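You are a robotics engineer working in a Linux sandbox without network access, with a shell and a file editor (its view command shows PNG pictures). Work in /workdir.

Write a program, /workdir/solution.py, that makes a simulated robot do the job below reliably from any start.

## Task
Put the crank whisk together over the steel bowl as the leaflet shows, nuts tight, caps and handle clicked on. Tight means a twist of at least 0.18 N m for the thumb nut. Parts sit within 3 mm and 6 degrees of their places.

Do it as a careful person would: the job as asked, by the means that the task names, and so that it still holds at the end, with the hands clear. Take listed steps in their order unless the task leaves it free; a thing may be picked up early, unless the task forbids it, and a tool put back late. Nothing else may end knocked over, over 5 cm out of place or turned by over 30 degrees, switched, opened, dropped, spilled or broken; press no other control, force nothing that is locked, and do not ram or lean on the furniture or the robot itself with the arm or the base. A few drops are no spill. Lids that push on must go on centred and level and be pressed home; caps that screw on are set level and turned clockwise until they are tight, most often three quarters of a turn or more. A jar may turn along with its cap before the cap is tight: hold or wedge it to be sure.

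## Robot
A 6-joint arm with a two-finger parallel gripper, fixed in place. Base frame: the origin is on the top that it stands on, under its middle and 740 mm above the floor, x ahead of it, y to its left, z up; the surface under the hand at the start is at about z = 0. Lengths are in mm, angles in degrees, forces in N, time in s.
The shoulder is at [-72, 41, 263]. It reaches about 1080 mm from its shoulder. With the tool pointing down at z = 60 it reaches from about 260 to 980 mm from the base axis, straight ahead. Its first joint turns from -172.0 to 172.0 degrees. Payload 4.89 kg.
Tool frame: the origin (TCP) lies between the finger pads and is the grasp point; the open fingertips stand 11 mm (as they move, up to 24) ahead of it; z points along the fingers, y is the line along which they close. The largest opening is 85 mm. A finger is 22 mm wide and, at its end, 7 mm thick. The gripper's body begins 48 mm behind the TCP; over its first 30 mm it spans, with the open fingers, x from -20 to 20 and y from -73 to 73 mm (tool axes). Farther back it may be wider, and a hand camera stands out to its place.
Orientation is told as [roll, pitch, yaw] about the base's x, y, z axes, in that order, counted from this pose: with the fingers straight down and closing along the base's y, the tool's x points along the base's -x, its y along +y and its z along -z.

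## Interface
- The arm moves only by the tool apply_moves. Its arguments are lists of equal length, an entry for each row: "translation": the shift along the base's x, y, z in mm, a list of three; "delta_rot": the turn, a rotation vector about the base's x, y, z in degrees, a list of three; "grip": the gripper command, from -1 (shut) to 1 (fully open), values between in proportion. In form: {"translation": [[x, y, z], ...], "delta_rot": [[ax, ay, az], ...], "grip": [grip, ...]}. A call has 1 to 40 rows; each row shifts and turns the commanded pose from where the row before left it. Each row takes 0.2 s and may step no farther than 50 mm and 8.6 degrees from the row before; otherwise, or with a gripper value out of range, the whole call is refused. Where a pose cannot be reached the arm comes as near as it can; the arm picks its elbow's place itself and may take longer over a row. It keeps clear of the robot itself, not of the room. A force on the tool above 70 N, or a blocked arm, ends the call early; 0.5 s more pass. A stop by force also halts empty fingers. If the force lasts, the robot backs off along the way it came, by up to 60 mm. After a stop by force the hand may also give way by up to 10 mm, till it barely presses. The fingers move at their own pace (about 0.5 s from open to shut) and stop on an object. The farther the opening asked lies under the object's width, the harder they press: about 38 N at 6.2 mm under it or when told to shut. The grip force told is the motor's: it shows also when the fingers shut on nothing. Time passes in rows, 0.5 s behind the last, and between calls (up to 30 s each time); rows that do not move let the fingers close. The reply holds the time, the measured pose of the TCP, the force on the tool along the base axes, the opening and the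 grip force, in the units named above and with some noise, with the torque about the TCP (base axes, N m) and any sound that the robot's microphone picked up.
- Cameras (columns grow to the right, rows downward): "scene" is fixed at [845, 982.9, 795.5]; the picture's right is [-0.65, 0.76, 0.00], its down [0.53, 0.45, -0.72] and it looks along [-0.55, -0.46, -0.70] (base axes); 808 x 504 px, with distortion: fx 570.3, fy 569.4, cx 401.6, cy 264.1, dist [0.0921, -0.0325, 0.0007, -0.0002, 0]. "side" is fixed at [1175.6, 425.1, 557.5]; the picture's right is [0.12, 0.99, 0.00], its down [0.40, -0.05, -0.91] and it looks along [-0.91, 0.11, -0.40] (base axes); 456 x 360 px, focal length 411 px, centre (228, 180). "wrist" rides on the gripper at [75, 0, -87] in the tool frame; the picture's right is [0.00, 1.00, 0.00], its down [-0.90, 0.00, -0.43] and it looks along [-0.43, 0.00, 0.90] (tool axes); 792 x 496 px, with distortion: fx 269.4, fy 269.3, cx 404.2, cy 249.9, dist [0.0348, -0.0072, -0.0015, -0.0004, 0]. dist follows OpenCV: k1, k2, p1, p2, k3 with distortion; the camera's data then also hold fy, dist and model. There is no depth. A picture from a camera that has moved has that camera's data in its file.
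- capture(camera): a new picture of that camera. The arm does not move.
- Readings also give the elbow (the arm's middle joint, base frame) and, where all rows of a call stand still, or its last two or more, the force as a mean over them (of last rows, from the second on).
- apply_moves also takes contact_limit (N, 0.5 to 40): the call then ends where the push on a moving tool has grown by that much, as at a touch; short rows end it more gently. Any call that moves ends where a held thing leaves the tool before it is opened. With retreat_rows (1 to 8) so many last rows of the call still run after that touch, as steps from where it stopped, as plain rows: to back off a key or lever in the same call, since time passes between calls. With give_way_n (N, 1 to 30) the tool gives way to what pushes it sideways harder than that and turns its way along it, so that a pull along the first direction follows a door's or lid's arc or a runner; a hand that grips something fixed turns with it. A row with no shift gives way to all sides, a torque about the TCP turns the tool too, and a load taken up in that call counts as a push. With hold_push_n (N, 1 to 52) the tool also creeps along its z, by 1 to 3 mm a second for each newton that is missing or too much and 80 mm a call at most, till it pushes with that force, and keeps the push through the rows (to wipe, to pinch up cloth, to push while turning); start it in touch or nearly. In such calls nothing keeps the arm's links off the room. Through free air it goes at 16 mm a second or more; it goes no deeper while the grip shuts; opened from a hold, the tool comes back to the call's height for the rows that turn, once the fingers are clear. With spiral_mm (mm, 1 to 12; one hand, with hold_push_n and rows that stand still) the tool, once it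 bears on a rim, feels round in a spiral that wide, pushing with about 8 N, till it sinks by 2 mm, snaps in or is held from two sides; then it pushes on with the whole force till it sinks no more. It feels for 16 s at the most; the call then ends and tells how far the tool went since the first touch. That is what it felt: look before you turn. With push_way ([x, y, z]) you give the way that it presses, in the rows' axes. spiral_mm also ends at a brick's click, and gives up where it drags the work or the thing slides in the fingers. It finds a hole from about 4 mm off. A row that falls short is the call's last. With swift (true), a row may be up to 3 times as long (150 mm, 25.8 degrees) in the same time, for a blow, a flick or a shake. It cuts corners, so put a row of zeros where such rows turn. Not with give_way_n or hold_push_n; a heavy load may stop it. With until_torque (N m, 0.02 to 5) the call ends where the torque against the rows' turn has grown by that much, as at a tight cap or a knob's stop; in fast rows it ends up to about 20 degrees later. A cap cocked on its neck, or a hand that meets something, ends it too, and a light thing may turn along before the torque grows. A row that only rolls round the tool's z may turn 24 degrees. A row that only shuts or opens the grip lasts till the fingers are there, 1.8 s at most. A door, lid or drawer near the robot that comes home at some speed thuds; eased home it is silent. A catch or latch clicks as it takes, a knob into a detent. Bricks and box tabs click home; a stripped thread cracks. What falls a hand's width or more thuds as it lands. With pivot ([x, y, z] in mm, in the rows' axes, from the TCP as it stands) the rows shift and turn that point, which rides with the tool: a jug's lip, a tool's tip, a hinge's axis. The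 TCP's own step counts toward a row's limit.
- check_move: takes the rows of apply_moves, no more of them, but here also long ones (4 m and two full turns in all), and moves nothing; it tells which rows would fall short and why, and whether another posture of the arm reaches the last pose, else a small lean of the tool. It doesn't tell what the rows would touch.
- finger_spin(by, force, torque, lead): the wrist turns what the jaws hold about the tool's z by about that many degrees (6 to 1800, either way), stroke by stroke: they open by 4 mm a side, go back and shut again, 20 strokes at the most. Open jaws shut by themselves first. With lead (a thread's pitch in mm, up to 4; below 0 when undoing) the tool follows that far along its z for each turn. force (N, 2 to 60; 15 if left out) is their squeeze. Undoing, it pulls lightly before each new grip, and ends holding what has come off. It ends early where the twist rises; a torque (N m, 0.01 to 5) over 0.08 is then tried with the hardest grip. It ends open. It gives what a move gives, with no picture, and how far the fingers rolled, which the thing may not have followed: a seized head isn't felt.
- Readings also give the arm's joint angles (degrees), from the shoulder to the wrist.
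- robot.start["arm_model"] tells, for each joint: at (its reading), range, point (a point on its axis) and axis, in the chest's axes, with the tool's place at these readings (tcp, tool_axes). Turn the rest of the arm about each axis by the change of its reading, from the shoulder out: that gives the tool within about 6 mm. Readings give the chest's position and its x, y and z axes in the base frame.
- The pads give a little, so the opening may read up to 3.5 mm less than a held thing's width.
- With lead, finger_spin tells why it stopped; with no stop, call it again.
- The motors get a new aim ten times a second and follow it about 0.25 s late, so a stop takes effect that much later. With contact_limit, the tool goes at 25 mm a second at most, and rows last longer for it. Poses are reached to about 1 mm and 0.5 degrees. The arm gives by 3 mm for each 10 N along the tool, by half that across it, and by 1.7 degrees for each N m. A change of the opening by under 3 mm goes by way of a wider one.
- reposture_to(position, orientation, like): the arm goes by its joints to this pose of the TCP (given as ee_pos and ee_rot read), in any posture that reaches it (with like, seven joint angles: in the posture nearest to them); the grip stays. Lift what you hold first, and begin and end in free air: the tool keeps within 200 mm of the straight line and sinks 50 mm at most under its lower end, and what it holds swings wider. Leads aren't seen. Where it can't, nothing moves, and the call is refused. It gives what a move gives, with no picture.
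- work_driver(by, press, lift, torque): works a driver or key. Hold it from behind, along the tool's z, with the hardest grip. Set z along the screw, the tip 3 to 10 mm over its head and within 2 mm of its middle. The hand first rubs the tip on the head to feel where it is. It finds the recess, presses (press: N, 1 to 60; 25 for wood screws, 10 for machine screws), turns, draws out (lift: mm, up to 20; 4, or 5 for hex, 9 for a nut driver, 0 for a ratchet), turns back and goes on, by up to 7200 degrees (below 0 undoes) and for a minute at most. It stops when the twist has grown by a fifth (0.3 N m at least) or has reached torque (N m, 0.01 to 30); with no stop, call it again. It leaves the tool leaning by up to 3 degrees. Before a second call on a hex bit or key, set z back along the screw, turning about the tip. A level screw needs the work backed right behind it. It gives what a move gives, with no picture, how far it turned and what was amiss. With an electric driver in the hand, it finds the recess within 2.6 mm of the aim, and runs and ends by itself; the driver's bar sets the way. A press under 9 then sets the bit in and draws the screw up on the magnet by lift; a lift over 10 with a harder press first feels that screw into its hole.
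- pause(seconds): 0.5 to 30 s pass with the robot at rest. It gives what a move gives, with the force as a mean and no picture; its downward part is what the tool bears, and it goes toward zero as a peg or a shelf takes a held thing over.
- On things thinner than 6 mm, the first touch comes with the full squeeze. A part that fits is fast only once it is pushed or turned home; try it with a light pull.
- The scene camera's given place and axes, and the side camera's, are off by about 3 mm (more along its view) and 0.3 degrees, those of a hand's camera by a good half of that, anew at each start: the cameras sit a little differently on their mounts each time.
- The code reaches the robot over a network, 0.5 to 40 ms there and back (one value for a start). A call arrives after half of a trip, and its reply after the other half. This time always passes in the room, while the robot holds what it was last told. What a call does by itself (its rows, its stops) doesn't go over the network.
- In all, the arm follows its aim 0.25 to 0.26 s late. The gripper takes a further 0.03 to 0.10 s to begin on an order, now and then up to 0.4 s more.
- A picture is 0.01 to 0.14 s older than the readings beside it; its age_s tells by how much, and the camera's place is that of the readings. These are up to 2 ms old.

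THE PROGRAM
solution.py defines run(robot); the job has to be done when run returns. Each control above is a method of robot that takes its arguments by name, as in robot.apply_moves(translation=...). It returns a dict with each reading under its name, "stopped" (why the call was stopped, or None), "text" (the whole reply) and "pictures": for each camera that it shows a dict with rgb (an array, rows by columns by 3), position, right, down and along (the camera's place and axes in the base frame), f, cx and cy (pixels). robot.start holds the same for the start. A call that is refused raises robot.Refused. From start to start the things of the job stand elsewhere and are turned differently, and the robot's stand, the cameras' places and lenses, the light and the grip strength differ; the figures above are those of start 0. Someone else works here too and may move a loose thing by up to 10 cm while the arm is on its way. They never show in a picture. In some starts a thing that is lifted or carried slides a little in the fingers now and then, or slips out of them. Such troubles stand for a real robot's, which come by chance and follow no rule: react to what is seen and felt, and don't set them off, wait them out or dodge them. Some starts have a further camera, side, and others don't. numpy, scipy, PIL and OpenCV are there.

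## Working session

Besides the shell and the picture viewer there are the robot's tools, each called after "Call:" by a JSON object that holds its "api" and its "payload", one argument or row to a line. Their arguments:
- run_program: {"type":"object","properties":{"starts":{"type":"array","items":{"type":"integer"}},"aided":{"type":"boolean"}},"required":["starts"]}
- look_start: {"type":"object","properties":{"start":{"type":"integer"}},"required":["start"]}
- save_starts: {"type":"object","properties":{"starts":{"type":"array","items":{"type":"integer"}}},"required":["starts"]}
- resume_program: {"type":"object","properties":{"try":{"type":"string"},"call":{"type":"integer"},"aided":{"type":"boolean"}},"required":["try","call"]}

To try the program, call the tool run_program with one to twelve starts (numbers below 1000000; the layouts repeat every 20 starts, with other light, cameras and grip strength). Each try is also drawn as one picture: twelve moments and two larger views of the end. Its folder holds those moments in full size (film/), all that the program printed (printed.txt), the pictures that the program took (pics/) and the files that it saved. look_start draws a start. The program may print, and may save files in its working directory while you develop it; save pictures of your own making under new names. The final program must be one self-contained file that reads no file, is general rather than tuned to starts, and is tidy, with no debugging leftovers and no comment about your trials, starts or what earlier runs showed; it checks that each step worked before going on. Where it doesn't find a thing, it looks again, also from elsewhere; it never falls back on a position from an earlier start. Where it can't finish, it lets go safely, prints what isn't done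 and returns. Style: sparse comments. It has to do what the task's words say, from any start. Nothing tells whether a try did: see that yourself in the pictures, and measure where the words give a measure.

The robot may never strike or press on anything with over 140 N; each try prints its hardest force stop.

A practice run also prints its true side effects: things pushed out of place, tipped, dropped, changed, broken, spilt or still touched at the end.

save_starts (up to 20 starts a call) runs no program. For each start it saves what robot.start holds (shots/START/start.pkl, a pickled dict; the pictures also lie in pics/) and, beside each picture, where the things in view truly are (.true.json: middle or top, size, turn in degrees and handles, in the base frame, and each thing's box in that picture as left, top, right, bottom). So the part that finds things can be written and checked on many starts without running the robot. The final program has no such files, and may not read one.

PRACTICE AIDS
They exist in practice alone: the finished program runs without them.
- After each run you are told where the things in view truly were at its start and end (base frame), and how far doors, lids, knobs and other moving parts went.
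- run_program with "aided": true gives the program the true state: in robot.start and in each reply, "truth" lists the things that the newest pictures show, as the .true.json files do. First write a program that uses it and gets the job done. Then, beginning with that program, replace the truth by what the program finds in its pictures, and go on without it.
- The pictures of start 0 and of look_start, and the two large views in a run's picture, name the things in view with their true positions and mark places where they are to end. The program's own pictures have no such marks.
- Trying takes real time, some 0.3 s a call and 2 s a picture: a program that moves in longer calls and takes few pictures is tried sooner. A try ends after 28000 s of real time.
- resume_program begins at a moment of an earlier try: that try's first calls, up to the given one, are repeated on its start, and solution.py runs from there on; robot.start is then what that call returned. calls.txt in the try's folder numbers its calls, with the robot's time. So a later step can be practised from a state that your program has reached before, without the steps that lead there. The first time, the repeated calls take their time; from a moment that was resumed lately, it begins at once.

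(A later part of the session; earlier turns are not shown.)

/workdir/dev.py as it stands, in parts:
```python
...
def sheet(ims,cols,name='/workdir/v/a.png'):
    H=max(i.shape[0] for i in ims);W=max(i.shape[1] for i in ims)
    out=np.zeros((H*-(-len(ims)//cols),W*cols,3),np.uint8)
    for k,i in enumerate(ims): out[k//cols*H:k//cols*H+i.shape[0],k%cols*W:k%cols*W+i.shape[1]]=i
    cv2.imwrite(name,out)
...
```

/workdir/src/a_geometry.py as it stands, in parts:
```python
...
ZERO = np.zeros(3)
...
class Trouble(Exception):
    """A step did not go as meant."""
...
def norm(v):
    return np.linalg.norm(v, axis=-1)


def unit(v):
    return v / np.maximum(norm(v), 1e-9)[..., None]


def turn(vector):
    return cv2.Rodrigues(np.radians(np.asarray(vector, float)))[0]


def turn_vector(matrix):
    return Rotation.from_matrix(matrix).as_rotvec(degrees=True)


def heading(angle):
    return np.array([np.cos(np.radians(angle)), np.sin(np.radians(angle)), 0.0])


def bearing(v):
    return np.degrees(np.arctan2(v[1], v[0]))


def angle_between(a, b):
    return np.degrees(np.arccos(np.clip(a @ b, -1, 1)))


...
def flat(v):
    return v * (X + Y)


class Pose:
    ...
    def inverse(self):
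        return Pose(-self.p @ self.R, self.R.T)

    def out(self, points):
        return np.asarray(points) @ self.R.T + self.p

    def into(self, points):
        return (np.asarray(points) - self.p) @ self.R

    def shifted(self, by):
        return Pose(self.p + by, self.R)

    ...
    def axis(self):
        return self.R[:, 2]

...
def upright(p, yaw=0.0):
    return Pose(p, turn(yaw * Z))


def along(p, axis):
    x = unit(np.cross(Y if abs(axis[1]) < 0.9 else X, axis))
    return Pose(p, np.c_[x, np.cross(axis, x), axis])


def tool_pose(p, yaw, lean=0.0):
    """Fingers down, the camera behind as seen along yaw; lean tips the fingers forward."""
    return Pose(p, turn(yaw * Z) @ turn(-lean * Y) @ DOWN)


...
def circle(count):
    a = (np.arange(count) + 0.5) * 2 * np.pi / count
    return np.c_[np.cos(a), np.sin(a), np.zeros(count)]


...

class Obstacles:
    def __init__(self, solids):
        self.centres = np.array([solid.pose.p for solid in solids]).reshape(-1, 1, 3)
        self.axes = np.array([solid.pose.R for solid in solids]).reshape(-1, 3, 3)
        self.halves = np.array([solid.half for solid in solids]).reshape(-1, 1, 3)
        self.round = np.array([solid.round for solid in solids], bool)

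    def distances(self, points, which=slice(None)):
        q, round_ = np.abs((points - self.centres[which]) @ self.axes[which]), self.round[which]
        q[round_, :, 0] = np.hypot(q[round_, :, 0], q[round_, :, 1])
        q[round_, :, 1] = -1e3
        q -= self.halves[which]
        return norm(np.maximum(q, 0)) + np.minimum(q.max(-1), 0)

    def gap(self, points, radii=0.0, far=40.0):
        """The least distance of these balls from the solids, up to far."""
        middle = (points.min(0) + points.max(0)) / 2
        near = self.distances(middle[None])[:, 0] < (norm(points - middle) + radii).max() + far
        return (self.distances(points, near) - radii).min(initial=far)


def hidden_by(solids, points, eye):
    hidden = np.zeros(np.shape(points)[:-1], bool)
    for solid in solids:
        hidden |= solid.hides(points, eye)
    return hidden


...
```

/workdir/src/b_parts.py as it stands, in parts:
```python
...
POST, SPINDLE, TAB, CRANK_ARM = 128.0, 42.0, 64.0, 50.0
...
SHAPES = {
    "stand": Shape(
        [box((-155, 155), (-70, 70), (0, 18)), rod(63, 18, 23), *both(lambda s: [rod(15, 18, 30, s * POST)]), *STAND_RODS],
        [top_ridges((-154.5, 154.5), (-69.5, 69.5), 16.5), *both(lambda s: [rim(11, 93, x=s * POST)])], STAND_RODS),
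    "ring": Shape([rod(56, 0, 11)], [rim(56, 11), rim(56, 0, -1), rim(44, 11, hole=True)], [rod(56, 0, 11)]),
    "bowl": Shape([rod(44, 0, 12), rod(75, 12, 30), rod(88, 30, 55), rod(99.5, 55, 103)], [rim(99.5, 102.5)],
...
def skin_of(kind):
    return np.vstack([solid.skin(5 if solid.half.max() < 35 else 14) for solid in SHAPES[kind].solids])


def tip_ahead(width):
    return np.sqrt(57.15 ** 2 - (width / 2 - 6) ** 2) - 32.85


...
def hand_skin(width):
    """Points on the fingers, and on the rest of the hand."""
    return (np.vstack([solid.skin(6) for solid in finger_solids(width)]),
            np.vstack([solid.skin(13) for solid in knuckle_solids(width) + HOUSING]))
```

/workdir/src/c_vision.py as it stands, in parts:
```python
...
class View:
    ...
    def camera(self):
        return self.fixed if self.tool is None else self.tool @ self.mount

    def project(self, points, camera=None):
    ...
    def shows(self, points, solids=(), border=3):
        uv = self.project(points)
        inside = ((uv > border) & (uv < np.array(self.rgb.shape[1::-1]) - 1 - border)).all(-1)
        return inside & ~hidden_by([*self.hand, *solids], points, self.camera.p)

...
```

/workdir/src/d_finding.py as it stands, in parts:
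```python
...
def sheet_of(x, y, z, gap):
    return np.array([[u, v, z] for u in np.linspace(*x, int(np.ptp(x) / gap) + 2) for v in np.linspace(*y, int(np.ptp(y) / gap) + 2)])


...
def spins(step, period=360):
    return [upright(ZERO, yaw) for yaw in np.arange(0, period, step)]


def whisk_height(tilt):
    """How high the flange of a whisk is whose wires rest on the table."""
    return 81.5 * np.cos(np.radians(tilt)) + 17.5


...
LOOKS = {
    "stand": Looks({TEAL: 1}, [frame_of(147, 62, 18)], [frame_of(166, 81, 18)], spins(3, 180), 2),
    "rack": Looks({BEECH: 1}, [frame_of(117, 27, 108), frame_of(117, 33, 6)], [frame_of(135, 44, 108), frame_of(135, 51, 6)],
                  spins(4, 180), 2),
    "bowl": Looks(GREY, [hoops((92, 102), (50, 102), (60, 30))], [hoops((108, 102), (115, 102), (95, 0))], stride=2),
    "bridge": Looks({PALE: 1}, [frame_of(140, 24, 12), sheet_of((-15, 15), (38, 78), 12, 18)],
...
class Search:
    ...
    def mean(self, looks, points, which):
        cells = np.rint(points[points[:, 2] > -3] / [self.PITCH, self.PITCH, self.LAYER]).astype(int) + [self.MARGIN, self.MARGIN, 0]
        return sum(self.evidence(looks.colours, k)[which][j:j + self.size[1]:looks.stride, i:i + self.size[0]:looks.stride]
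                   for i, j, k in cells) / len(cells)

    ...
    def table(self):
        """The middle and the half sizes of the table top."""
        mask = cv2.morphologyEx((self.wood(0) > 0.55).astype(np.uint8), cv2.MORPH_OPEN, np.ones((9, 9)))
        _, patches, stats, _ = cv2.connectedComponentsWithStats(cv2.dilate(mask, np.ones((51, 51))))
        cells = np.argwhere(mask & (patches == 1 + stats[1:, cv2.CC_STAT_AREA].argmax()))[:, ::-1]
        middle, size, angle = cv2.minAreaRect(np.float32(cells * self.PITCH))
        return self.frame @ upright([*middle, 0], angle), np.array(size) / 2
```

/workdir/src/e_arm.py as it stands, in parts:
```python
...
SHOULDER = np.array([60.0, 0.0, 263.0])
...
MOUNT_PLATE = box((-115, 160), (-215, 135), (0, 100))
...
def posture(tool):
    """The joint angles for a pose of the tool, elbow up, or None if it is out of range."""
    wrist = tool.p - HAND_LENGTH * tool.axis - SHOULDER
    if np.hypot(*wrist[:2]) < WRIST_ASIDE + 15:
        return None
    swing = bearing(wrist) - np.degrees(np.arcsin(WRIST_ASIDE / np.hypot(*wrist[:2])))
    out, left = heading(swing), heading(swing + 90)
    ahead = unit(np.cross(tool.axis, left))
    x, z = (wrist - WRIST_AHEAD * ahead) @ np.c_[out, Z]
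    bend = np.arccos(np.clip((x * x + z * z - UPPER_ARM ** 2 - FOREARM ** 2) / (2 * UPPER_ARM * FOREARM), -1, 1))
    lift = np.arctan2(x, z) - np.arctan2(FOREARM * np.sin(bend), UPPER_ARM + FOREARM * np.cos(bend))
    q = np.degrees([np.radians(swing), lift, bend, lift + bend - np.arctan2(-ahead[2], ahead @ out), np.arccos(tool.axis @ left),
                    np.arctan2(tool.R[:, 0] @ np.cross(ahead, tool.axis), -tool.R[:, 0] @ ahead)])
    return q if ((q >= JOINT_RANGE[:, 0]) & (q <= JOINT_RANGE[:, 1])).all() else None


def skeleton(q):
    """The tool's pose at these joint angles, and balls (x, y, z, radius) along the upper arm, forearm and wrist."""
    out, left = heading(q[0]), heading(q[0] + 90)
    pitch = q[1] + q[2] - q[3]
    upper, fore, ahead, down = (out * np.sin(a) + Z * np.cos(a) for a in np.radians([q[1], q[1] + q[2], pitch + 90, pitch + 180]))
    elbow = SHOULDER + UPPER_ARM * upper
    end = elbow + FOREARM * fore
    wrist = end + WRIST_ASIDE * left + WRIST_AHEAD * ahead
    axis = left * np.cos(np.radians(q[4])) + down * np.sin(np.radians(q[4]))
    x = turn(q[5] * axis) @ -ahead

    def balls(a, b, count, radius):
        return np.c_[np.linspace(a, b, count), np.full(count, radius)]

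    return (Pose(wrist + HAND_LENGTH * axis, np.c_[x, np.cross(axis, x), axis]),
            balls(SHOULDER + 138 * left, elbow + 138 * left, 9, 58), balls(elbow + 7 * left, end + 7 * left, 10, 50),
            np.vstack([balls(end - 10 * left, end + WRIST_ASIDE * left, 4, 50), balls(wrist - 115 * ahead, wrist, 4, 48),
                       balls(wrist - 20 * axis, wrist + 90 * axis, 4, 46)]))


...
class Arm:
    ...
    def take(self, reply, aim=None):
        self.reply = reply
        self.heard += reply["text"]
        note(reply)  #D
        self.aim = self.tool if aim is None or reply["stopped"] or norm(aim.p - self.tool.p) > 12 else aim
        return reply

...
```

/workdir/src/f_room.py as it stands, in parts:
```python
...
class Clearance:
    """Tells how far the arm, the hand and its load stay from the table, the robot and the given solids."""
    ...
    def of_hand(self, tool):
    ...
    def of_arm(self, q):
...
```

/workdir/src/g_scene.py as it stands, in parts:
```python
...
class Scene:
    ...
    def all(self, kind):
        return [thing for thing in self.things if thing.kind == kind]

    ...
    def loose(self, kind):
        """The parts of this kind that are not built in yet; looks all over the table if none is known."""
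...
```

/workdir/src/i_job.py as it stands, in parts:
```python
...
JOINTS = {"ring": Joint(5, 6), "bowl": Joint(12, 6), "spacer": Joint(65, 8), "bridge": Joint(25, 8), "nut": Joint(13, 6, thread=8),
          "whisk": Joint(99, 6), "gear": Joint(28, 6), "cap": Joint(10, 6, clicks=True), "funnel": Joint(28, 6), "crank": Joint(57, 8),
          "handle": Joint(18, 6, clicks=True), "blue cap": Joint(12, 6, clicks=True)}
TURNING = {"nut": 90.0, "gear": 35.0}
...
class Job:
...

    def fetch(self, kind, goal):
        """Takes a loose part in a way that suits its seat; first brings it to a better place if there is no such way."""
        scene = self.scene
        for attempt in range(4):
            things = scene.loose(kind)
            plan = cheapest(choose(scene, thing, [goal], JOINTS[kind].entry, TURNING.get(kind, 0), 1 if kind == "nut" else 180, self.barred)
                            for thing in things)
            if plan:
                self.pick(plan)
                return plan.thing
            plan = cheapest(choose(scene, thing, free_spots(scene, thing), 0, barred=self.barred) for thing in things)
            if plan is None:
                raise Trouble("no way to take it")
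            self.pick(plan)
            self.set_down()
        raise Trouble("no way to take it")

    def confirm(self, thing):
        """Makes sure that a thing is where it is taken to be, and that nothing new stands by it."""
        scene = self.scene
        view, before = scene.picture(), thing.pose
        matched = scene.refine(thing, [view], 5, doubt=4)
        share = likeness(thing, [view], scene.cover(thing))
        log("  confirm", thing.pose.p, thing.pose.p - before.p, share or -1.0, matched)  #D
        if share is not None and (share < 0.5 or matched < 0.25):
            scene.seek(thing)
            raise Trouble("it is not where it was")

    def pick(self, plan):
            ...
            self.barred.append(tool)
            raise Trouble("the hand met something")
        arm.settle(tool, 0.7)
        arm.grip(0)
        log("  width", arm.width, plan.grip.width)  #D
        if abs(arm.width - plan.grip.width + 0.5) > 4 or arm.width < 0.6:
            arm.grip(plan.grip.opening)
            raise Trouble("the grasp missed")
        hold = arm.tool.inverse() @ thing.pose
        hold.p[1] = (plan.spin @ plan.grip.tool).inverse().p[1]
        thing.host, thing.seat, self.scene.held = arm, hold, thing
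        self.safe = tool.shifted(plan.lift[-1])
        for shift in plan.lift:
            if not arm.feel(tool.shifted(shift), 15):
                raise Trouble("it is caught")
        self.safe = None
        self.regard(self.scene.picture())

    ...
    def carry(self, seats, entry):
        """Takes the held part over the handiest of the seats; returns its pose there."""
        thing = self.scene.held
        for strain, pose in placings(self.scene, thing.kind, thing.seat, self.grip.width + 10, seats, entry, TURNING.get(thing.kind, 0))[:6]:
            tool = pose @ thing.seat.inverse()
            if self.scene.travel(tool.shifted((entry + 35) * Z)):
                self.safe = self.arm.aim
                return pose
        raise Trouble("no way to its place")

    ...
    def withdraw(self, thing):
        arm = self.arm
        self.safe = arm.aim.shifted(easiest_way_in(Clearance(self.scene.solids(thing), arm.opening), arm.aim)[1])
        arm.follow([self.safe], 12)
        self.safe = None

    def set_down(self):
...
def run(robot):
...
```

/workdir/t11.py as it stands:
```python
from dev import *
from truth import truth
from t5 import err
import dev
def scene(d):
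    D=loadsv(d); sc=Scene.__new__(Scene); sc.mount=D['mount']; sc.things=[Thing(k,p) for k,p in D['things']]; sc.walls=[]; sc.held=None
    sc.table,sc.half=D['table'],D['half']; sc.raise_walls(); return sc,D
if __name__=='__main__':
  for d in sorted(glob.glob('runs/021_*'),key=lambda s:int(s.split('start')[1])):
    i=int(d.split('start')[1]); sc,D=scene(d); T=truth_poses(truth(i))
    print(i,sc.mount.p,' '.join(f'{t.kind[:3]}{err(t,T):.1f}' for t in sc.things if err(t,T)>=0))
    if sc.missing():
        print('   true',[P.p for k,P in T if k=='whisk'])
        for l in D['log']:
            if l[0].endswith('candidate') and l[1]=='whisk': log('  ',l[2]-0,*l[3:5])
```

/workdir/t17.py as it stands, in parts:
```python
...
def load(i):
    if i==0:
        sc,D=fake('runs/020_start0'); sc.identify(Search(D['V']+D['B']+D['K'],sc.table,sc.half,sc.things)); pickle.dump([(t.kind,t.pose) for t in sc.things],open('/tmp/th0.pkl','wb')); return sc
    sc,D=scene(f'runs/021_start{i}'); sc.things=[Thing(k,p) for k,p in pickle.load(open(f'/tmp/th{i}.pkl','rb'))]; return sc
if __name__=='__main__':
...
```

```bash
cd /workdir && cat > src/h_plans.py <<'EOF'


# ---------------------------------------------------------------- choosing grasps

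HOVER, MAKESHIFT = 65.0, 12.0
# The tool in the part's axes before the fingers shut and after; a cost from MAKESHIFT up is only good for moving a part aside.
Grip = collections.namedtuple("Grip", "tool held width opening cost")
Plan = collections.namedtuple("Plan", "thing grip spin back lift cost")
LEANS = (0, 8, -8, 15, -15, 22, -22, 30, -30, 45, -45)


def grips_at(tool, width, cost):
    """A wide grip, and one for tight places."""
    return [Grip(tool, tool, width, width + 18, cost), Grip(tool, tool, width, width + 10, cost + 2)]


def pinch(width, floor, lean, yaw=0.0, centre=ZERO, cost=0.0):
    """Grips with the pads' lowest corner at the height floor of the part."""
    tool, sine = tool_pose(ZERO, yaw, lean), np.sin(np.radians(lean))
    tips = centre + (floor + 11 * abs(sine)) * Z + 12 * sine * heading(yaw)
    return grips_at(tool.shifted(tips - tip_ahead(width) * tool.axis), width, cost + abs(lean) / 12 + (lean > 0) * lean / 60)


def rolled(grip, roll):
    """The same grip from a hand that leans sideways; the part tips with it as the fingers shut."""
    tips = Pose(grip.tool.out(tip_ahead(grip.width) * Z))
    tool = tips @ Pose(ZERO, turn(roll * heading(bearing(grip.tool.R[:, 1]) + 90))) @ tips.inverse() @ grip.tool
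    lowest = tool.out(hand_skin(round(grip.opening))[0])[:, 2].min()
    return grip._replace(tool=tool.shifted(max(1.5 - lowest, 0) * Z), cost=grip.cost + MAKESHIFT + abs(roll) / 4)


def small_grips(width, floor, top_width, top_floor):
    plain = [grip for lean in LEANS for grip in pinch(width, floor, lean)]
    high = [grip for lean in LEANS for grip in pinch(top_width, top_floor, lean, cost=MAKESHIFT)]
    return plain + high + [rolled(grip, roll) for grip in plain + high if grip.opening < grip.width + 11 for roll in (-20, -10, 10, 20)]


def whisk_grips():
    def across(z, lean, width, beyond, cost):
        tool = tool_pose(z * Z, 0, lean)
        return grips_at(tool.shifted((beyond - tip_ahead(width)) * tool.axis), width, MAKESHIFT + cost + abs(abs(lean) - 90) / 20)

    slants = (0, 15, -15, 30, -30, 45, -45, 60, -60, 75, -75, 90, 110, 130)
    return ([grip for lean in slants for grip in pinch(9, 5.5 + max(lean - 90, 0) * 0.45, lean, cost=-abs(lean) / 20)]
            + [grip for lean in slants[:9] for grip in pinch(7, 17, lean, cost=6)]
            + [grip for lean in (45, 60, 75, 90, 105, 120, 135) for side in (-1, 1) for grip in across(-31, side * lean, 7, 9, 0)]
            + [grip for lean in range(-120, 121, 15) for grip in across(1, lean, 50, 8, 3)])


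def rim_grip(lean, side):
    tool = Pose([98.5, 0, 103], turn(12 * Y) @ tool_pose(ZERO, 90 * side, lean).R)
    return Grip(tool, tool, 2, 38, abs(lean) / 8)


def all_grips(kind):
    if kind == "ring":
        return [grip for lean in LEANS for yaw in (90, -90) for grip in pinch(12, 6, lean, yaw, 50 * X)]
    if kind == "bowl":
        return [rim_grip(lean, side) for lean in LEANS[:9] for side in (-1, 1)]
    if kind == "bridge":
        holes = [tool_pose(27 * Z, yaw) for yaw in (90, -90)]
        return ([Grip(tool, tool, 41.5, 62, 0) for tool in holes]
                + [grip for lean in LEANS[:9] for yaw in range(0, 360, 45)
                   for grip in pinch(8, 30, lean, yaw, cost=5 if yaw % 180 == 90 else MAKESHIFT)])
    if kind == "crank":
        return ([grip for lean in LEANS for yaw in (0, 180) for grip in pinch(21.5, 16, lean, yaw)]
                + [grip for lean in LEANS for yaw in (45, 135, 225, 315) for grip in pinch(55, 2.5, lean, yaw, cost=MAKESHIFT)]
                + [grip for lean in LEANS for yaw in range(0, 360, 30) for grip in pinch(6, 48, lean, yaw, CRANK_ARM * X, 2 * MAKESHIFT)])
    if kind == "funnel":
        return [grip for lean in LEANS for grip in pinch(58, 48, lean)]
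    if kind == "whisk":
        return whisk_grips()
    return small_grips(*{"spacer": (22, 19, 22, 29), "nut": (28, 4.5, 28, 9), "gear": (27, 2.5, 18, 11), "cap": (16, 2.5, 16, 6),
                         "handle": (22.5, 14, 23, 23), "blue cap": (21, 2.5, 21, 7)}[kind])


HOLLOW = ("ring", "bowl", "bridge")


def symmetries(kind):
    return [Pose()] if kind in ("bridge", "crank") else spins(10)


@functools.lru_cache(maxsize=None)
def grips_of(kind):
    """The grips in which the hand keeps off the part itself, the best first."""
    own = Obstacles(SHAPES[kind].solids)

    def clear(grip):
        fingers, hand = (grip.tool.out(points) for points in hand_skin(round(grip.opening)))
        return kind in HOLLOW or min(own.gap(fingers), own.gap(hand)) > 0.3

    return sorted(filter(clear, all_grips(kind)), key=lambda grip: grip.cost)


def easiest_way_in(clearance, tool, thing=None):
    """The strain of the best straight way for the open hand to a pose at a thing, and where that way begins."""
    if clearance.strain([tool]) == np.inf:
        return np.inf, HOVER * Z
    y = tool.R[:, 1]
    ways = [-tool.axis, unit(Z - y[2] * y)]
    if thing is not None and thing.kind not in HOLLOW:
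        own = Obstacles(thing.solids)
        ways += [way for way in (turn(angle * y) @ ways[1] for angle in (25, -25, 50, -50))]
        ways = ways[:1] + [way for way in ways[1:] if all(own.gap(tool.shifted(step * way).out(points)) > 0.3 for step in (6, 15, 30)
                                                          for points in (clearance.fingers, clearance.hand))]
    best = np.inf, HOVER * ways[0]
    for rank, way in enumerate(ways):
        if best[0] > 0.3 * rank + 1:
            strain = 0.3 * rank + clearance.strain([tool.shifted(share * HOVER * way) for share in (1, 0.6, 0.3, 0.1, 0)])
            best = min(best, (strain, HOVER * way), key=lambda item: item[0])
    return best


def hangs(thing):
    return thing.pose.p[2] > 80 and thing.pose.tilt < 9


def lifts(thing, others):
    """Ways to take a thing out from among its neighbours without catching them, each a list of shifts."""
    if hangs(thing):
        return [[(125 if thing.kind == "whisk" else 70) * Z]]
    points = thing.pose.out(skin_of(thing.kind))
    around = Obstacles([solid for other in others for solid in other.solids if Obstacles([solid]).gap(points) > -9])
    least = min(around.gap(points), 1.5) - 1.2

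    def free(shifts):
        steps = np.vstack([np.linspace(a, b, int(norm(b - a) / 4) + 2)[1:] for a, b in zip([ZERO, *shifts], shifts)])
        return all(around.gap(points + step) > least for step in steps)

    ways = [[70 * Z]] + [[reach * heading(angle) + up * Z, reach * heading(angle) + 70 * Z]
                         for reach, up in ((14, 12), (25, 4), (45, 4), (80, 4)) for angle in range(0, 360, 30)]
    return list(itertools.islice(filter(free, ways), 13))


def placings(scene, thing, hold, opening, seats, entry, turning=0.0):
    """The poses of the part at which it can be set down and let go, each with its strain, the easiest first."""
    clearance, found = Clearance(scene.solids(thing), opening), []
    for pose in (seat @ spin for seat in seats for spin in symmetries(thing.kind)):
        tool = pose @ hold.inverse()
        if tool.axis[2] < 0.05 and posture(tool) is not None:
            strain = clearance.strain([tool.shifted(rise * Z) for rise in (0, 8, entry / 2 + 10, entry + 40)])
            if strain < np.inf and turning:
                sweep = [pose @ upright(ZERO, angle) @ hold.inverse() for angle in np.linspace(-turning, turning, 7)]
                strain = max(strain, clearance.strain(sweep))
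            if strain < np.inf:
                found.append((strain + 0.3 * easiest_way_in(clearance, tool)[0] + abs(posture(tool)[5]) / 300 + tool.axis[2] + 1, pose))
    return sorted([item for item in found if item[0] < np.inf], key=lambda item: item[0])


def choose(scene, thing, grips, seats, entry=0.0, turning=0.0, barred=(), without=()):
    """The best way to take a thing with one of the grips so that it can be set on one of the seats, or None."""
    others = [other for other in scene.things if other not in (thing, *without)]
    solids, cover, ways_up, best = scene.solids(thing, *without), scene.cover(thing, *without), lifts(thing, others), None
    for grip in grips:
        if not ways_up or best and grip.cost + 1.5 >= best.cost:
            break
        opened, shut, takes = Clearance(solids, grip.opening), Clearance(solids, grip.width), []
        for spin in symmetries(thing.kind):
            tool = thing.pose @ spin @ grip.tool
            if tool.axis[2] > -0.15 or any(alike(tool, other) for other in barred):
                continue
            strain, back = easiest_way_in(opened, tool, thing)
            lift = next((shifts for shifts in ways_up if strain < np.inf
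                         and shut.strain([tool.shifted(share * shift) for shift in shifts for share in (1, 0.6, 0.3)]) < np.inf), None)
            if lift is not None:
                blind = hidden_by(cover, thing.pose.out(LOOKS[thing.kind].inner), (tool.shifted(back) @ scene.mount).p).mean()
                slant = 3 * abs(tool.R[2, 1]) * (thing.kind != "bowl")
                takes.append((strain + 3 * blind + slant + abs(posture(tool)[5]) / 300 + 0.5 * len(lift), spin, back, lift))
        if takes:
            strain, spin, back, lift = min(takes, key=lambda take: take[0])
            if not best or grip.cost + strain < best.cost:
                places = placings(scene, thing, grip.held.inverse(), grip.width + 10, seats, entry, turning)
                if places:
                    best = cheapest([best, Plan(thing, grip, spin, back, lift, grip.cost + strain + 0.5 * places[0][0])])
    return best


def cheapest(plans):
    return min(filter(None, plans), key=lambda plan: plan.cost, default=None)


def alike(a, b):
    return norm(a.p - b.p) < 25 and norm(turn_vector(a.R @ b.R.T)) < 20


def free_spots(scene, thing):
    """Poses on bare table, in easy reach, for setting a thing down."""
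    points = scene.table.out(sheet_of(*[(90 - half, half - 90) for half in scene.half], 15, 35))
    room = Obstacles([MOUNT_PLATE, *scene.solids(thing)]).distances(points).min(0)
    radius = norm(flat(points - SHOULDER))
    worth = np.minimum(room, 130) - 0.5 * np.maximum(np.abs(radius - 580) - 130, 0) - 0.03 * norm(points - thing.pose.p)
    spots = []
    for _ in range(2):
        best = flat(points[worth.argmax()])
        worth[norm(flat(points) - best) < 90] = -np.inf
        inward = bearing(SHOULDER - best)
        if thing.kind == "whisk":
            axes = [turn(85 * heading(inward + 90 + yaw)) @ Z for yaw in (0, 60, -60)]
            spots += [along(best + 30 * flat(axis) + whisk_height(85) * Z, axis) for axis in axes]
        else:
            spots += [upright(best, inward + yaw) for yaw in (range(0, 360, 45) if thing.kind in ("crank", "bridge") else [0])]
    return spots
EOF
python3 - <<'EOF'
p='/workdir/src/i_job.py'; s=open(p).read()
a=s.index("    def fetch(self"); b=s.index("    def confirm(self")
s=s[:a]+'''    def plan_to_build(self, kind, goal):
        grips = [grip for grip in grips_of(kind) if grip.cost < MAKESHIFT and (kind != "nut" or grip.tool.axis[2] < -0.999)]
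        return cheapest(choose(self.scene, thing, grips, [goal], JOINTS[kind].entry, TURNING.get(kind, 0), self.barred)
                        for thing in self.scene.loose(kind))

    def plan_to_move(self, things):
        return cheapest(choose(self.scene, thing, grips_of(thing.kind), free_spots(self.scene, thing), barred=self.barred) for thing in things)

    def fetch(self, kind, goal):
        """Takes a loose part in a way that suits its seat; first brings it to a better place if there is no such way."""
        for attempt in range(4):
            plan = self.plan_to_build(kind, goal)
            if plan:
                self.pick(plan)
                return plan.thing
            plan = self.plan_to_move(self.scene.loose(kind))
            if plan is None:
                break
            self.pick(plan)
            self.set_down()
        raise Trouble("no way to take it")

'''+s[b:]
s=s.replace('''        hold = arm.tool.inverse() @ thing.pose
        hold.p[1] = (plan.spin @ plan.grip.tool).inverse().p[1]
''','''        hold = (plan.spin @ plan.grip.held).inverse().shifted(arm.tool.into(tool.p) * (X + Z))
''')
s=s.replace("placings(self.scene, thing.kind, thing.seat,","placings(self.scene, thing, thing.seat,")
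s=s.replace("arm.opening), arm.aim)[1])","arm.opening), arm.aim, thing)[1])")
open(p,'w').write(s)
EOF
cat > t16.py <<'EOF'
from t17 import *
import time
def walk(sc):
    stand=sc.all('stand')[0]; out=[]; J=Job.__new__(Job); J.scene=sc; J.barred=[]
    def step(kind,host,seat):
        t0=time.process_time(); goal=host.pose@seat; pl=J.plan_to_build(kind,goal); tag=''
        if pl is None: tag='STAGE'; pl=J.plan_to_move(sc.loose(kind))
        t=pl.thing if pl else sc.loose(kind)[0]
        if not pl or pl.cost>4 or tag: out.append(f'{kind[:3]}:{tag}'+(f'{angle_between(pl.grip.tool.axis,-Z):.0f}w{pl.grip.width:.0f}/{pl.cost:.0f}'+('*' if len(pl.lift)>1 else '') if pl else 'NONE!!!')+f'({time.process_time()-t0:.0f}s)')
        t.host=host; t.seat=seat; return t
    step("ring", stand, Pose(18 * Z)); step("bowl", stand, Pose(18 * Z))
    for side in (-1, 1): step("spacer", stand, Pose([side * POST, 0, 93]))
    bridge = step("bridge", stand, upright(133 * Z, 0 if stand.pose.into(SHOULDER)[1] < 0 else 180))
    for side in (-1, 1): step("nut", stand, Pose([side * POST, 0, 145]))
    whisks = [step("whisk", bridge, Pose([side * SPINDLE, 0, 12])) for side in (-1, 1)]
    for whisk in whisks: step("gear", whisk, Pose(4 * Z))
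    for whisk in whisks: step("cap", whisk, Pose(22 * Z))
    step("funnel", bridge, Pose([0, TAB, -16])); crank = step("crank", bridge, Pose(16 * Z))
    step("handle", crank, Pose([CRANK_ARM, 0, 45])); step("blue cap", bridge, Pose(61 * Z))
    return ' '.join(out)
if __name__=='__main__':
  for i in map(int,sys.argv[1:]):
    sc=load(i); t0=time.process_time()
    print(i,walk(sc),round(time.process_time()-t0),flush=True)
EOF
sed -i "s/    if i==0:/    if i==0 and not os.path.exists('\/tmp\/th0.pkl'):/; s/    sc,D=scene(f'runs\/021_start{i}'); sc.things/    sc,D=scene(f'runs\/021_start{i}' if i else 'runs\/020_start0'); sc.things/" t17.py
export OMP_NUM_THREADS=1 OPENBLAS_NUM_THREADS=1; timeout 560 python3 t16.py 0 1 2 3 4 6 > /tmp/o1 2>&1 & timeout 560 python3 t16.py 7 10 11 12 13 > /tmp/o2 2>&1; wait; cat /tmp/o1 /tmp/o2
```

```text
0 whi:30w9/4(5s) whi:STAGENONE!!!(6s) gea:STAGENONE!!!(6s) cra:30w22/7(1s) 107
1 bri:15w8/9*(2s) whi:60w9/5(13s) whi:60w9/5*(7s) gea:8w27/4(20s) gea:30w27/8*(4s) 108
2 rin:22w12/5(10s) nut:STAGE8w28/2(5s) whi:45w9/6(7s) whi:STAGE105w7/20*(10s) 102
3 gea:8w27/4(18s) cap:22w16/6*(9s) 151
7 rin:22w12/5(9s) bri:0w8/7(1s) whi:STAGE90w7/15*(13s) whi:STAGE90w7/16(5s) cra:STAGE15w55/16(3s) blu:22w21/4(13s) 118
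10 nut:STAGE0w28/1(6s) whi:30w9/4(8s) whi:75w9/7(2s) cra:22w22/4(1s) 125
11 rin:15w12/5(16s) bri:22w8/9*(2s) nut:STAGE18w28/24(10s) whi:75w9/5(4s) whi:STAGE90w7/15(6s) cra:22w22/6(0s) 99
12 rin:15w12/4(15s) whi:STAGENONE!!!(6s) gea:STAGE13w27/20(9s) 132
```

```bash
cd /workdir && python3 - <<'EOF'
p='/workdir/src/h_plans.py'; s=open(p).read()
a=s.index("def placings("); b=s.index("def cheapest(")
s=s[:a]+'''def ranked(clearance, poses, grasp, slant=0.0):
    """The poses of a part at which the hand has room for this grasp, each with its strain, the easiest first."""
    found = []
    for pose in poses:
        tool = pose @ grasp
        strain = clearance.strain([tool]) if tool.axis[2] < -0.05 else np.inf
        if strain < np.inf:
            found.append((strain + abs(posture(tool)[5]) / 300 + slant * abs(tool.R[2, 1]), pose))
    return sorted(found, key=lambda item: item[0])


def placings(scene, thing, grasp, opening, seats, entry, turning, most):
    """The poses of the part at which it can be set down and let go, each with its strain, the easiest first."""
    clearance, found = Clearance(scene.solids(thing), opening), []
    for strain, pose in ranked(clearance, [seat @ spin for seat in seats for spin in symmetries(thing.kind)], grasp, 3):
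        tool = pose @ grasp
        strain += clearance.strain([tool.shifted(rise * Z) for rise in (entry + 40, entry / 2 + 10, 8)])
        if strain < np.inf and turning:
            strain += clearance.strain([pose @ upright(ZERO, angle) @ grasp for angle in np.linspace(-turning, turning, 7)])
        if strain < np.inf:
            strain += easiest_way_in(clearance, tool)[0]
        if strain < np.inf:
            found.append((strain / 2, pose))
        if len(found) == most:
            break
    return sorted(found, key=lambda item: item[0])


def choose(scene, thing, grips, seats, entry=0.0, turning=0.0, barred=(), without=()):
    """The best way to take a thing with one of the grips so that it can be set on one of the seats, or None."""
    others = [other for other in scene.things if other not in (thing, *without)]
    solids, cover, ways_up, best = scene.solids(thing, *without), scene.cover(thing, *without), lifts(thing, others), None
    for grip in grips:
        if not ways_up or best and grip.cost + 1.5 >= best.cost:
            break
        opened, shut, takes = Clearance(solids, grip.opening), Clearance(solids, grip.width), []
        for strain, pose in ranked(opened, [thing.pose @ spin for spin in symmetries(thing.kind)], grip.tool, 3 * (thing.kind != "bowl")):
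            tool = pose @ grip.tool
            if any(alike(tool, other) for other in barred):
                continue
            way_in, back = easiest_way_in(opened, tool, thing)
            lift = next((shifts for shifts in ways_up if way_in < np.inf
                         and shut.strain([tool.shifted(share * shift) for shift in shifts for share in (1, 0.6, 0.3)]) < np.inf), None)
            if lift is not None:
                blind = hidden_by(cover, thing.pose.out(LOOKS[thing.kind].inner), (tool.shifted(back) @ scene.mount).p).mean()
                takes.append((grip.cost + 0.7 * (strain + way_in) + 3 * blind + len(lift) - 1, thing.pose.inverse() @ pose, back, lift))
            if len(takes) == 4:
                break
        if takes:
            cost, spin, back, lift = min(takes, key=lambda take: take[0])
            if not best or cost < best.cost:
                places = placings(scene, thing, grip.held, grip.width + 10, seats, entry, turning, 2)
                if places:
                    best = cheapest([best, Plan(thing, grip, spin, back, lift, cost + 0.5 * places[0][0])])
    return best


'''+s[b:]
open(p,'w').write(s)
p='/workdir/src/i_job.py'; s=open(p).read()
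s=s.replace("placings(self.scene, thing, thing.seat, self.grip.width + 10, seats, entry, TURNING.get(thing.kind, 0))[:6]","placings(self.scene, thing, thing.seat.inverse(), self.grip.width + 10, seats, entry, TURNING.get(thing.kind, 0), 8)")
open(p,'w').write(s)
EOF
cat > t18.py <<'EOF'
from t17 import *
import cProfile,pstats
from t16 import walk
sc=load(2)
cProfile.run('print(walk(sc))','/tmp/prof'); pstats.Stats('/tmp/prof').sort_stats('cumtime').print_stats(22)
EOF
export OMP_NUM_THREADS=1 OPENBLAS_NUM_THREADS=1; python3 t18.py | cut -c1-150 | grep -v '^$' | head -32
```

```text
rin:22w12/6(7s) nut:STAGE8w28/2(1s) whi:45w9/6(6s) whi:STAGE105w7/22*(10s)
Mon Dec 21 19:50:13 2026    /tmp/prof
         11669977 function calls (11638027 primitive calls) in 61.785 seconds
   Ordered by: cumulative time
   List reduced from 192 to 22 due to restriction <22>
   ncalls  tottime  percall  cumtime  percall filename:lineno(function)
        1    0.000    0.000   61.785   61.785 {built-in method builtins.exec}
        1    0.000    0.000   61.785   61.785 <string>:1(<module>)
        1    0.000    0.000   61.785   61.785 /workdir/t16.py:3(walk)
       17    0.001    0.000   61.785    3.634 /workdir/t16.py:5(step)
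29947/1337    0.047    0.000   59.959    0.045 {built-in method builtins.min}
    70/19    0.000    0.000   59.957    3.156 /workdir/src/h_plans.py:193(cheapest)
       24    0.047    0.002   59.930    2.497 /workdir/src/h_plans.py:164(choose)
       17    0.001    0.000   53.251    3.132 /workdir/src/i_job.py:56(plan_to_build)
       39    0.005    0.000   51.426    1.319 /workdir/src/i_job.py:58(<genexpr>)
     9917    0.285    0.000   48.179    0.005 /workdir/src/f_room.py:34(strain)
    62728    2.226    0.000   33.826    0.001 /workdir/src/a_geometry.py:171(gap)
      318    0.103    0.000   28.729    0.090 /workdir/src/h_plans.py:136(ranked)
   125458   14.070    0.000   26.446    0.000 /workdir/src/a_geometry.py:164(distances)
     9415    1.379    0.000   23.097    0.002 /workdir/src/f_room.py:24(of_arm)
       51    0.019    0.000   19.530    0.383 /workdir/src/h_plans.py:147(placings)
     9415    0.153    0.000   17.423    0.002 /workdir/src/f_room.py:14(of_hand)
      336    0.043    0.000   15.761    0.047 /workdir/src/h_plans.py:96(easiest_way_in)
   734254   14.879    0.000   14.879    0.000 {method 'reduce' of 'numpy.ufunc' objects}
     9415    1.380    0.000   10.536    0.001 /workdir/src/e_arm.py:29(skeleton)
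   213373    0.650    0.000    8.734    0.000 /workdir/src/a_geometry.py:22(norm)
    14943    2.336    0.000    8.721    0.001 /workdir/src/e_arm.py:13(posture)
        2    0.000    0.000    8.531    4.266 /workdir/src/i_job.py:61(plan_to_move)
```

```bash
cd /workdir && python3 - <<'EOF'
p='/workdir/src/a_geometry.py'; s=open(p).read()
a=s.index("class Obstacles:"); b=s.index("def hidden_by(")
s=s[:a]+'''class Obstacles:
    def __init__(self, solids):
        self.axes = np.float32([solid.pose.R.T for solid in solids]).reshape(-1, 3, 3)
        self.centres = self.axes @ np.float32([solid.pose.p for solid in solids]).reshape(-1, 3, 1)
        self.halves = np.float32([solid.half for solid in solids]).reshape(-1, 3, 1)
        self.round = np.array([solid.round for solid in solids], bool)

    def distances(self, points, which=slice(None)):
        q, round_ = np.abs(self.axes[which] @ np.float32(points).T - self.centres[which]), self.round[which]
        q[round_, 0] = np.sqrt(q[round_, 0] ** 2 + q[round_, 1] ** 2)
        q[round_, 1] = -1e3
        q -= self.halves[which]
        return np.sqrt((np.maximum(q, 0) ** 2).sum(1)) + np.minimum(q.max(1), 0)

    def gap(self, points, radii=0.0, far=40.0):
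        """The least distance of these balls from the solids, up to far."""
        middle = points[::max(len(points) // 16, 1)].mean(0)
        near = self.distances(middle[None])[:, 0] < (norm(points - middle) + radii).max() + far
        return float((self.distances(points, near) - radii).min(initial=far)) if near.any() else far


'''+s[b:]
s=s.replace('''    return np.linalg.norm(v, axis=-1)
''','''    return np.sqrt(np.einsum("...i,...i", v, v))


def cross(a, b):
    return np.array([a[1] * b[2] - a[2] * b[1], a[2] * b[0] - a[0] * b[2], a[0] * b[1] - a[1] * b[0]])
''')
s=s.replace("x = unit(np.cross(Y if abs(axis[1]) < 0.9 else X, axis))","x = unit(cross(Y if abs(axis[1]) < 0.9 else X, axis))").replace("np.c_[x, np.cross(axis, x), axis]","np.c_[x, cross(axis, x), axis]")
open(p,'w').write(s)
p='/workdir/src/e_arm.py'; s=open(p).read()
s=s.replace("np.cross","cross")
s=s.replace("        return np.c_[np.linspace(a, b, count), np.full(count, radius)]","        return np.append(a, radius) + np.outer(np.arange(count) / (count - 1), np.append(b - a, 0))")
open(p,'w').write(s)
EOF
export OMP_NUM_THREADS=1 OPENBLAS_NUM_THREADS=1; python3 t18.py | cut -c1-150 | grep -v '^$' | head -24 | tail -12
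cat > t19.py <<'EOF'
from t17 import *
def why(sc,t,grips,without=()):
    solids=sc.solids(t,*without); others=[o for o in sc.things if o not in (t,*without)]; up=lifts(t,others); print(t.kind,t.pose.p,'lifts',len(up),[l[0].round() for l in up[:3]]); res=[]
    for g in grips:
        C=Clearance(solids,g.opening); S=Clearance(solids,g.width)
        for sp in symmetries(t.kind):
            T=t.pose@sp@g.tool; q=posture(T)
            if q is not None and T.axis[2]<-.05: res.append((min(C.of_hand(T),C.of_arm(q)),g,T,C,S))
    for gap,g,T,C,S in sorted(res,key=lambda r:-r[0])[:5]:
        print(f'  gap {gap:.1f} w{g.width} cost {g.cost:.1f} lean {angle_between(T.axis,-Z):.0f} way',round(easiest_way_in(C,T,t)[0],1),'lift',[round(S.strain([T.shifted(k*s) for s in l for k in (1,.6,.3)]),1) for l in up[:4]],posture(T).round())
if __name__=='__main__':
    r=lambda t:norm(flat(t.pose.p-SHOULDER))
    sc=load(11); why(sc,min(sc.all('nut'),key=r),[g for g in grips_of('nut') if g.cost<12])
    sc=load(0); why(sc,max(sc.all('gear'),key=r),grips_of('gear'),sc.all('whisk'))
    why(sc,max(sc.all('whisk'),key=r),grips_of('whisk'))
    why(sc,max(sc.all('whisk'),key=r),grips_of('whisk'),sc.all('funnel'))
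    sc=load(12); why(sc,max(sc.all('whisk'),key=r),grips_of('whisk'))
EOF
python3 t19.py
```

```text
       24    0.057    0.002   42.555    1.773 /workdir/src/h_plans.py:164(choose)
       17    0.001    0.000   36.477    2.146 /workdir/src/i_job.py:56(plan_to_build)
       39    0.003    0.000   35.282    0.905 /workdir/src/i_job.py:58(<genexpr>)
     9917    0.297    0.000   33.611    0.003 /workdir/src/f_room.py:34(strain)
    62728    2.364    0.000   21.516    0.000 /workdir/src/a_geometry.py:175(gap)
      318    0.117    0.000   20.403    0.064 /workdir/src/h_plans.py:136(ranked)
     9415    1.568    0.000   19.464    0.002 /workdir/src/f_room.py:24(of_arm)
   105826   11.433    0.000   13.832    0.000 /workdir/src/a_geometry.py:168(distances)
       51    0.020    0.000   13.025    0.255 /workdir/src/h_plans.py:147(placings)
      336    0.044    0.000   11.245    0.033 /workdir/src/h_plans.py:96(easiest_way_in)
     9415    0.152    0.000    9.079    0.001 /workdir/src/f_room.py:14(of_hand)
        2    0.000    0.000    7.293    3.646 /workdir/src/i_job.py:61(plan_to_move)
nut [ 182.01 -263.73    0.  ] lifts 13 [array([ 0.,  0., 70.]), array([14.,  0., 12.]), array([12.,  7., 12.])]
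  gap 19.2 w28 cost 1.8 lean 22 way 0.8 lift [np.float64(0.8), np.float64(0.8), np.float64(0.8), np.float64(0.9)] [-75.  22. 148. 160. 110. -63.]
  gap 19.2 w28 cost 2.2 lean 22 way 0.8 lift [np.float64(0.8), np.float64(0.8), np.float64(0.8), np.float64(0.9)] [-75.  22. 148. 160. 110. 117.]
  gap 19.1 w28 cost 2.7 lean 8 way 0.9 lift [np.float64(0.9), np.float64(0.9), np.float64(1.0), np.float64(1.0)] [-86.  19. 154. 170.  97. -65.]
  gap 19.1 w28 cost 2.8 lean 8 way 0.9 lift [np.float64(0.9), np.float64(0.9), np.float64(1.0), np.float64(1.0)] [-86.  19. 154. 170.  97. 115.]
  gap 19.0 w28 cost 3.8 lean 22 way 0.8 lift [np.float64(0.8), np.float64(0.8), np.float64(0.8), np.float64(0.9)] [-75.  22. 148. 160. 110. -63.]
gear [224.6  968.55   0.  ] lifts 13 [array([ 0.,  0., 70.]), array([14.,  0., 12.]), array([12.,  7., 12.])]
  gap 2.2 w27 cost 22.0 lean 36 way inf lift [inf, inf, inf, inf] [ 79.  85.  22. 130. 118.  84.]
  gap -0.9 w27 cost 21.2 lean 29 way inf lift [inf, inf, inf, inf] [ 78.  86.  16. 120. 113.  93.]
  gap -4.8 w27 cost 22.0 lean 36 way inf lift [inf, inf, inf, inf] [ 78.  80.  32. 140. 113.  73.]
  gap -5.1 w27 cost 21.2 lean 29 way inf lift [inf, inf, inf, inf] [ 77.  81.  27. 131. 109.  82.]
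  gap -6.1 w27 cost 20.2 lean 25 way inf lift [inf, inf, inf, inf] [ 77.  85.  16. 120. 107. 166.]
whisk [280.45 928.64  95.26] lifts 13 [array([ 0.,  0., 70.]), array([14.,  0., 12.]), array([12.,  7., 12.])]
  gap -0.2 w7 cost 13.0 lean 49 way inf lift [np.float64(0.8), np.float64(1.0), np.float64(1.1), np.float64(1.3)] [ 57.  74.  29. 104.  41.  77.]
  gap -0.2 w7 cost 14.0 lean 49 way inf lift [np.float64(0.8), np.float64(1.0), np.float64(1.1), np.float64(1.3)] [  57.   74.   29.  104.   41. -103.]
  gap -1.9 w9 cost 4.5 lean 63 way inf lift [np.float64(1.1), inf, inf, inf] [55. 82. 19. 90. 27. 66.]
  gap -1.9 w9 cost 5.8 lean 63 way inf lift [np.float64(1.1), inf, inf, inf] [  55.   82.   19.   90.   27. -114.]
  gap -2.8 w7 cost 11.0 lean 49 way inf lift [np.float64(0.8), np.float64(1.0), np.float64(1.1), np.float64(1.3)] [ 57.  74.  29. 104.  41.  77.]
whisk [280.45 928.64  95.26] lifts 13 [array([ 0.,  0., 70.]), array([14.,  0., 12.]), array([12.,  7., 12.])]
  gap 11.3 w7 cost 9.2 lean 30 way 0.9 lift [np.float64(0.6), np.float64(0.7), np.float64(0.7), np.float64(0.7)] [  74.   67.   40.  130.  111. -155.]
  gap 11.3 w7 cost 9.5 lean 30 way 0.8 lift [np.float64(0.5), np.float64(0.6), np.float64(0.6), np.float64(0.6)] [ 74.  67.  40. 130. 111.  25.]
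  gap 11.2 w7 cost 10.5 lean 45 way 1.0 lift [np.float64(0.6), np.float64(0.7), np.float64(0.7), np.float64(0.7)] [  76.   66.   52.  156.  117. -160.]
  gap 11.1 w7 cost 7.2 lean 30 way 0.9 lift [np.float64(0.6), np.float64(0.7), np.float64(0.7), np.float64(0.7)] [  74.   67.   40.  130.  111. -155.]
  gap 11.1 w7 cost 7.5 lean 30 way 0.8 lift [np.float64(0.5), np.float64(0.6), np.float64(0.6), np.float64(0.6)] [ 74.  67.  40. 130. 111.  25.]
whisk [642.1  475.3   24.87] lifts 11 [array([ 0.,  0., 70.]), array([14.,  0., 12.]), array([12.,  7., 12.])]
  gap -0.5 w7 cost 11.8 lean 52 way inf lift [np.float64(5.0), inf, inf, np.float64(2.5)] [ 26.  58. 110. 220.  79.  32.]
  gap -0.5 w7 cost 12.5 lean 52 way inf lift [np.float64(5.1), inf, inf, np.float64(2.6)] [  26.   58.  110.  220.   79. -148.]
  gap -1.0 w9 cost 1.5 lean 52 way inf lift [inf, inf, inf, inf] [ 26.  59. 108. 218.  79.  32.]
  gap -1.0 w9 cost 2.0 lean 49 way inf lift [inf, inf, inf, inf] [ 19.  56. 107. 203.  60.  30.]
  gap -1.0 w9 cost 2.2 lean 52 way inf lift [inf, inf, inf, inf] [  26.   59.  108.  218.   79. -148.]
```

```bash
cd /workdir && cat > t20.py <<'EOF'
from t17 import *
r=lambda t:norm(flat(t.pose.p-SHOULDER))
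for i,k in ((0,'gear'),(12,'whisk'),(12,'gear')):
    sc=load(i); R=sc.all('rack')[0].pose; t=max(sc.all(k),key=r); L=sc.all('leaflet')[0].pose
    print(i,k,'in rack',R.into(t.pose.p),'axis',t.pose.axis@R.R,'to robot',unit(flat(R.into(SHOULDER)-R.into(t.pose.p))),'funnel',R.into(sc.all('funnel')[0].pose.p),'in leaflet',L.into(t.pose.p),t.pose.axis@L.R)
ims=[]
for i,k in ((0,'gear'),(12,'whisk')):
    sc,D=scene(f'runs/021_start{i}' if i else 'runs/020_start0'); sc=load(i); t=max(sc.all(k),key=r); cov=sc.cover(t)
    vs=sorted([v for v in D['V']+D['B']+D['K'] if v.shows(t.pose.p+5*Z+10*circle(6),cov).mean()>.4],key=lambda v:norm(v.camera.p-t.pose.p)/v.focal[0])[:2]
    for v in vs:
        u=v.project(t.pose.p).astype(int); H,Wd=v.rgb.shape[:2]; x0=np.clip(u[0]-110,0,Wd-220); y0=np.clip(u[1]-90,0,H-180)
        ims.append(cv2.resize(v.rgb[y0:y0+180,x0:x0+220,::-1],None,fx=2,fy=2,interpolation=cv2.INTER_CUBIC))
sheet(ims,4)
EOF
python3 t20.py
```

```text
0 gear in rack [140.7   69.85   0.  ] axis [0. 0. 1.] to robot [-0.82 -0.57  0.  ] funnel [82.39 -0.77 84.  ] in leaflet [458.7  -32.15   0.  ] [0. 0. 1.]
12 whisk in rack [104.52 -62.25  24.87] axis [0.96 0.28 0.01] to robot [0.73 0.68 0.  ] funnel [-80.68  -0.72  84.  ] in leaflet [204.13 -23.56  24.87] [-0.98 -0.21  0.01]
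12 gear in rack [-179.35   11.6     0.  ] axis [0. 0. 1.] to robot [0.88 0.47 0.  ] funnel [-80.68  -0.72  84.  ] in leaflet [ 481.88 -117.84    0.  ] [0. 0. 1.]
```

View /workdir/v/a.png

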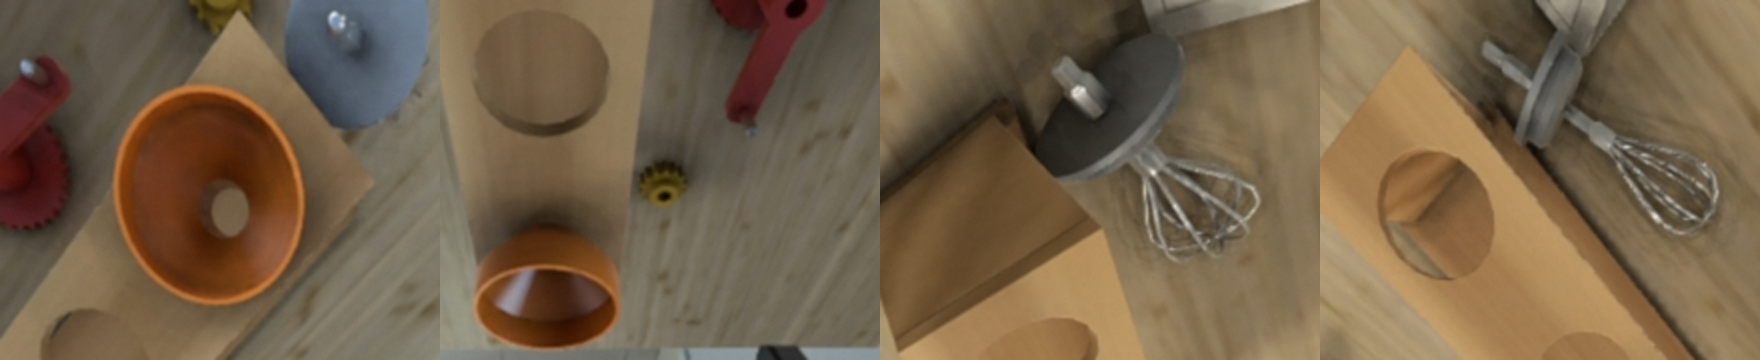

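```bash
cd /workdir && cat > t21.py <<'EOF'
from t19 import *
r=lambda t:norm(flat(t.pose.p-SHOULDER))
sc=load(0); why(sc,max(sc.all('gear'),key=r),grips_of('gear'),sc.all('whisk')+sc.all('funnel')+sc.all('crank'))
sc=load(12); t=max(sc.all('whisk'),key=r); res=[]
print(sorted(set((g.width,round(angle_between(g.tool.axis,-Z))) for g in grips_of('whisk') if g.cost>=12)))
for g in grips_of('whisk'):
    if g.cost<12 or g.opening>g.width+11: continue
    f,h=hand_skin(round(g.opening))
    for sp in symmetries('whisk'):
        T=t.pose@sp@g.tool; q=posture(T)
        if q is None or T.axis[2]>-.05: continue
        gaps={o.kind:min(Obstacles(o.solids).gap(T.out(f))-1,Obstacles(o.solids).gap(T.out(h))-4) for o in sc.all('rack')+sc.all('leaflet')}
        gaps['table']=min(T.out(f)[:,2].min()-.7,T.out(h)[:,2].min()-4); gaps['arm']=Clearance(sc.solids(t),17).of_arm(q)
        res.append((min(gaps.values()),g.width,round(angle_between(g.tool.axis,-Z)),(T.axis@sc.all('rack')[0].pose.R).round(2),{k:round(float(v)) for k,v in gaps.items()}))
for x in sorted(res,key=lambda x:-x[0])[:6]: print(x)
EOF
python3 t21.py
```

```text
gear [224.6  968.55   0.  ] lifts 13 [array([ 0.,  0., 70.]), array([14.,  0., 12.]), array([12.,  7., 12.])]
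  gap 2.2 w27 cost 21.5 lean 36 way inf lift [inf, inf, inf, inf] [ 79.  85.  22. 130. 118. -96.]
  gap 2.2 w27 cost 22.0 lean 36 way inf lift [inf, inf, inf, inf] [ 79.  85.  22. 130. 118.  84.]
  gap 0.5 w27 cost 20.8 lean 29 way 3.9 lift [inf, inf, inf, inf] [ 78.  86.  16. 120. 113. -87.]
  gap 0.5 w27 cost 21.2 lean 29 way 4.2 lift [inf, inf, inf, inf] [ 78.  86.  16. 120. 113.  93.]
  gap -3.8 w27 cost 19.7 lean 21 way inf lift [inf, inf, inf, inf] [ 75.  82.  22. 122. 101. -80.]
[(7, 45), (7, 60), (7, 75), (7, 90), (7, 105), (7, 120), (7, 135), (50, 0), (50, 15), (50, 30), (50, 45), (50, 60), (50, 75), (50, 90), (50, 105), (50, 120)]
(-0.5335693359375, 7, 45, array([-0.57, -0.54, -0.61]), {'rack': -1, 'leaflet': 8, 'table': 2, 'arm': 1})
(-2.5583572387695312, 7, 45, array([-0.64, -0.32, -0.7 ]), {'rack': 0, 'leaflet': 3, 'table': 5, 'arm': -3})
(-3.045867919921875, 7, 45, array([-0.67, -0.2 , -0.71]), {'rack': 0, 'leaflet': -3, 'table': 8, 'arm': 7})
(-4.27386474609375, 7, 90, array([ 0.01, -0.01, -1.  ]), {'rack': -4, 'leaflet': -4, 'table': 14, 'arm': 33})
(-4.27386474609375, 7, 90, array([ 0.01, -0.01, -1.  ]), {'rack': -4, 'leaflet': -4, 'table': 14, 'arm': 33})
(-4.77239990234375, 7, 45, array([-0.55, -0.64, -0.54]), {'rack': -1, 'leaflet': 10, 'table': -4, 'arm': -5})
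```

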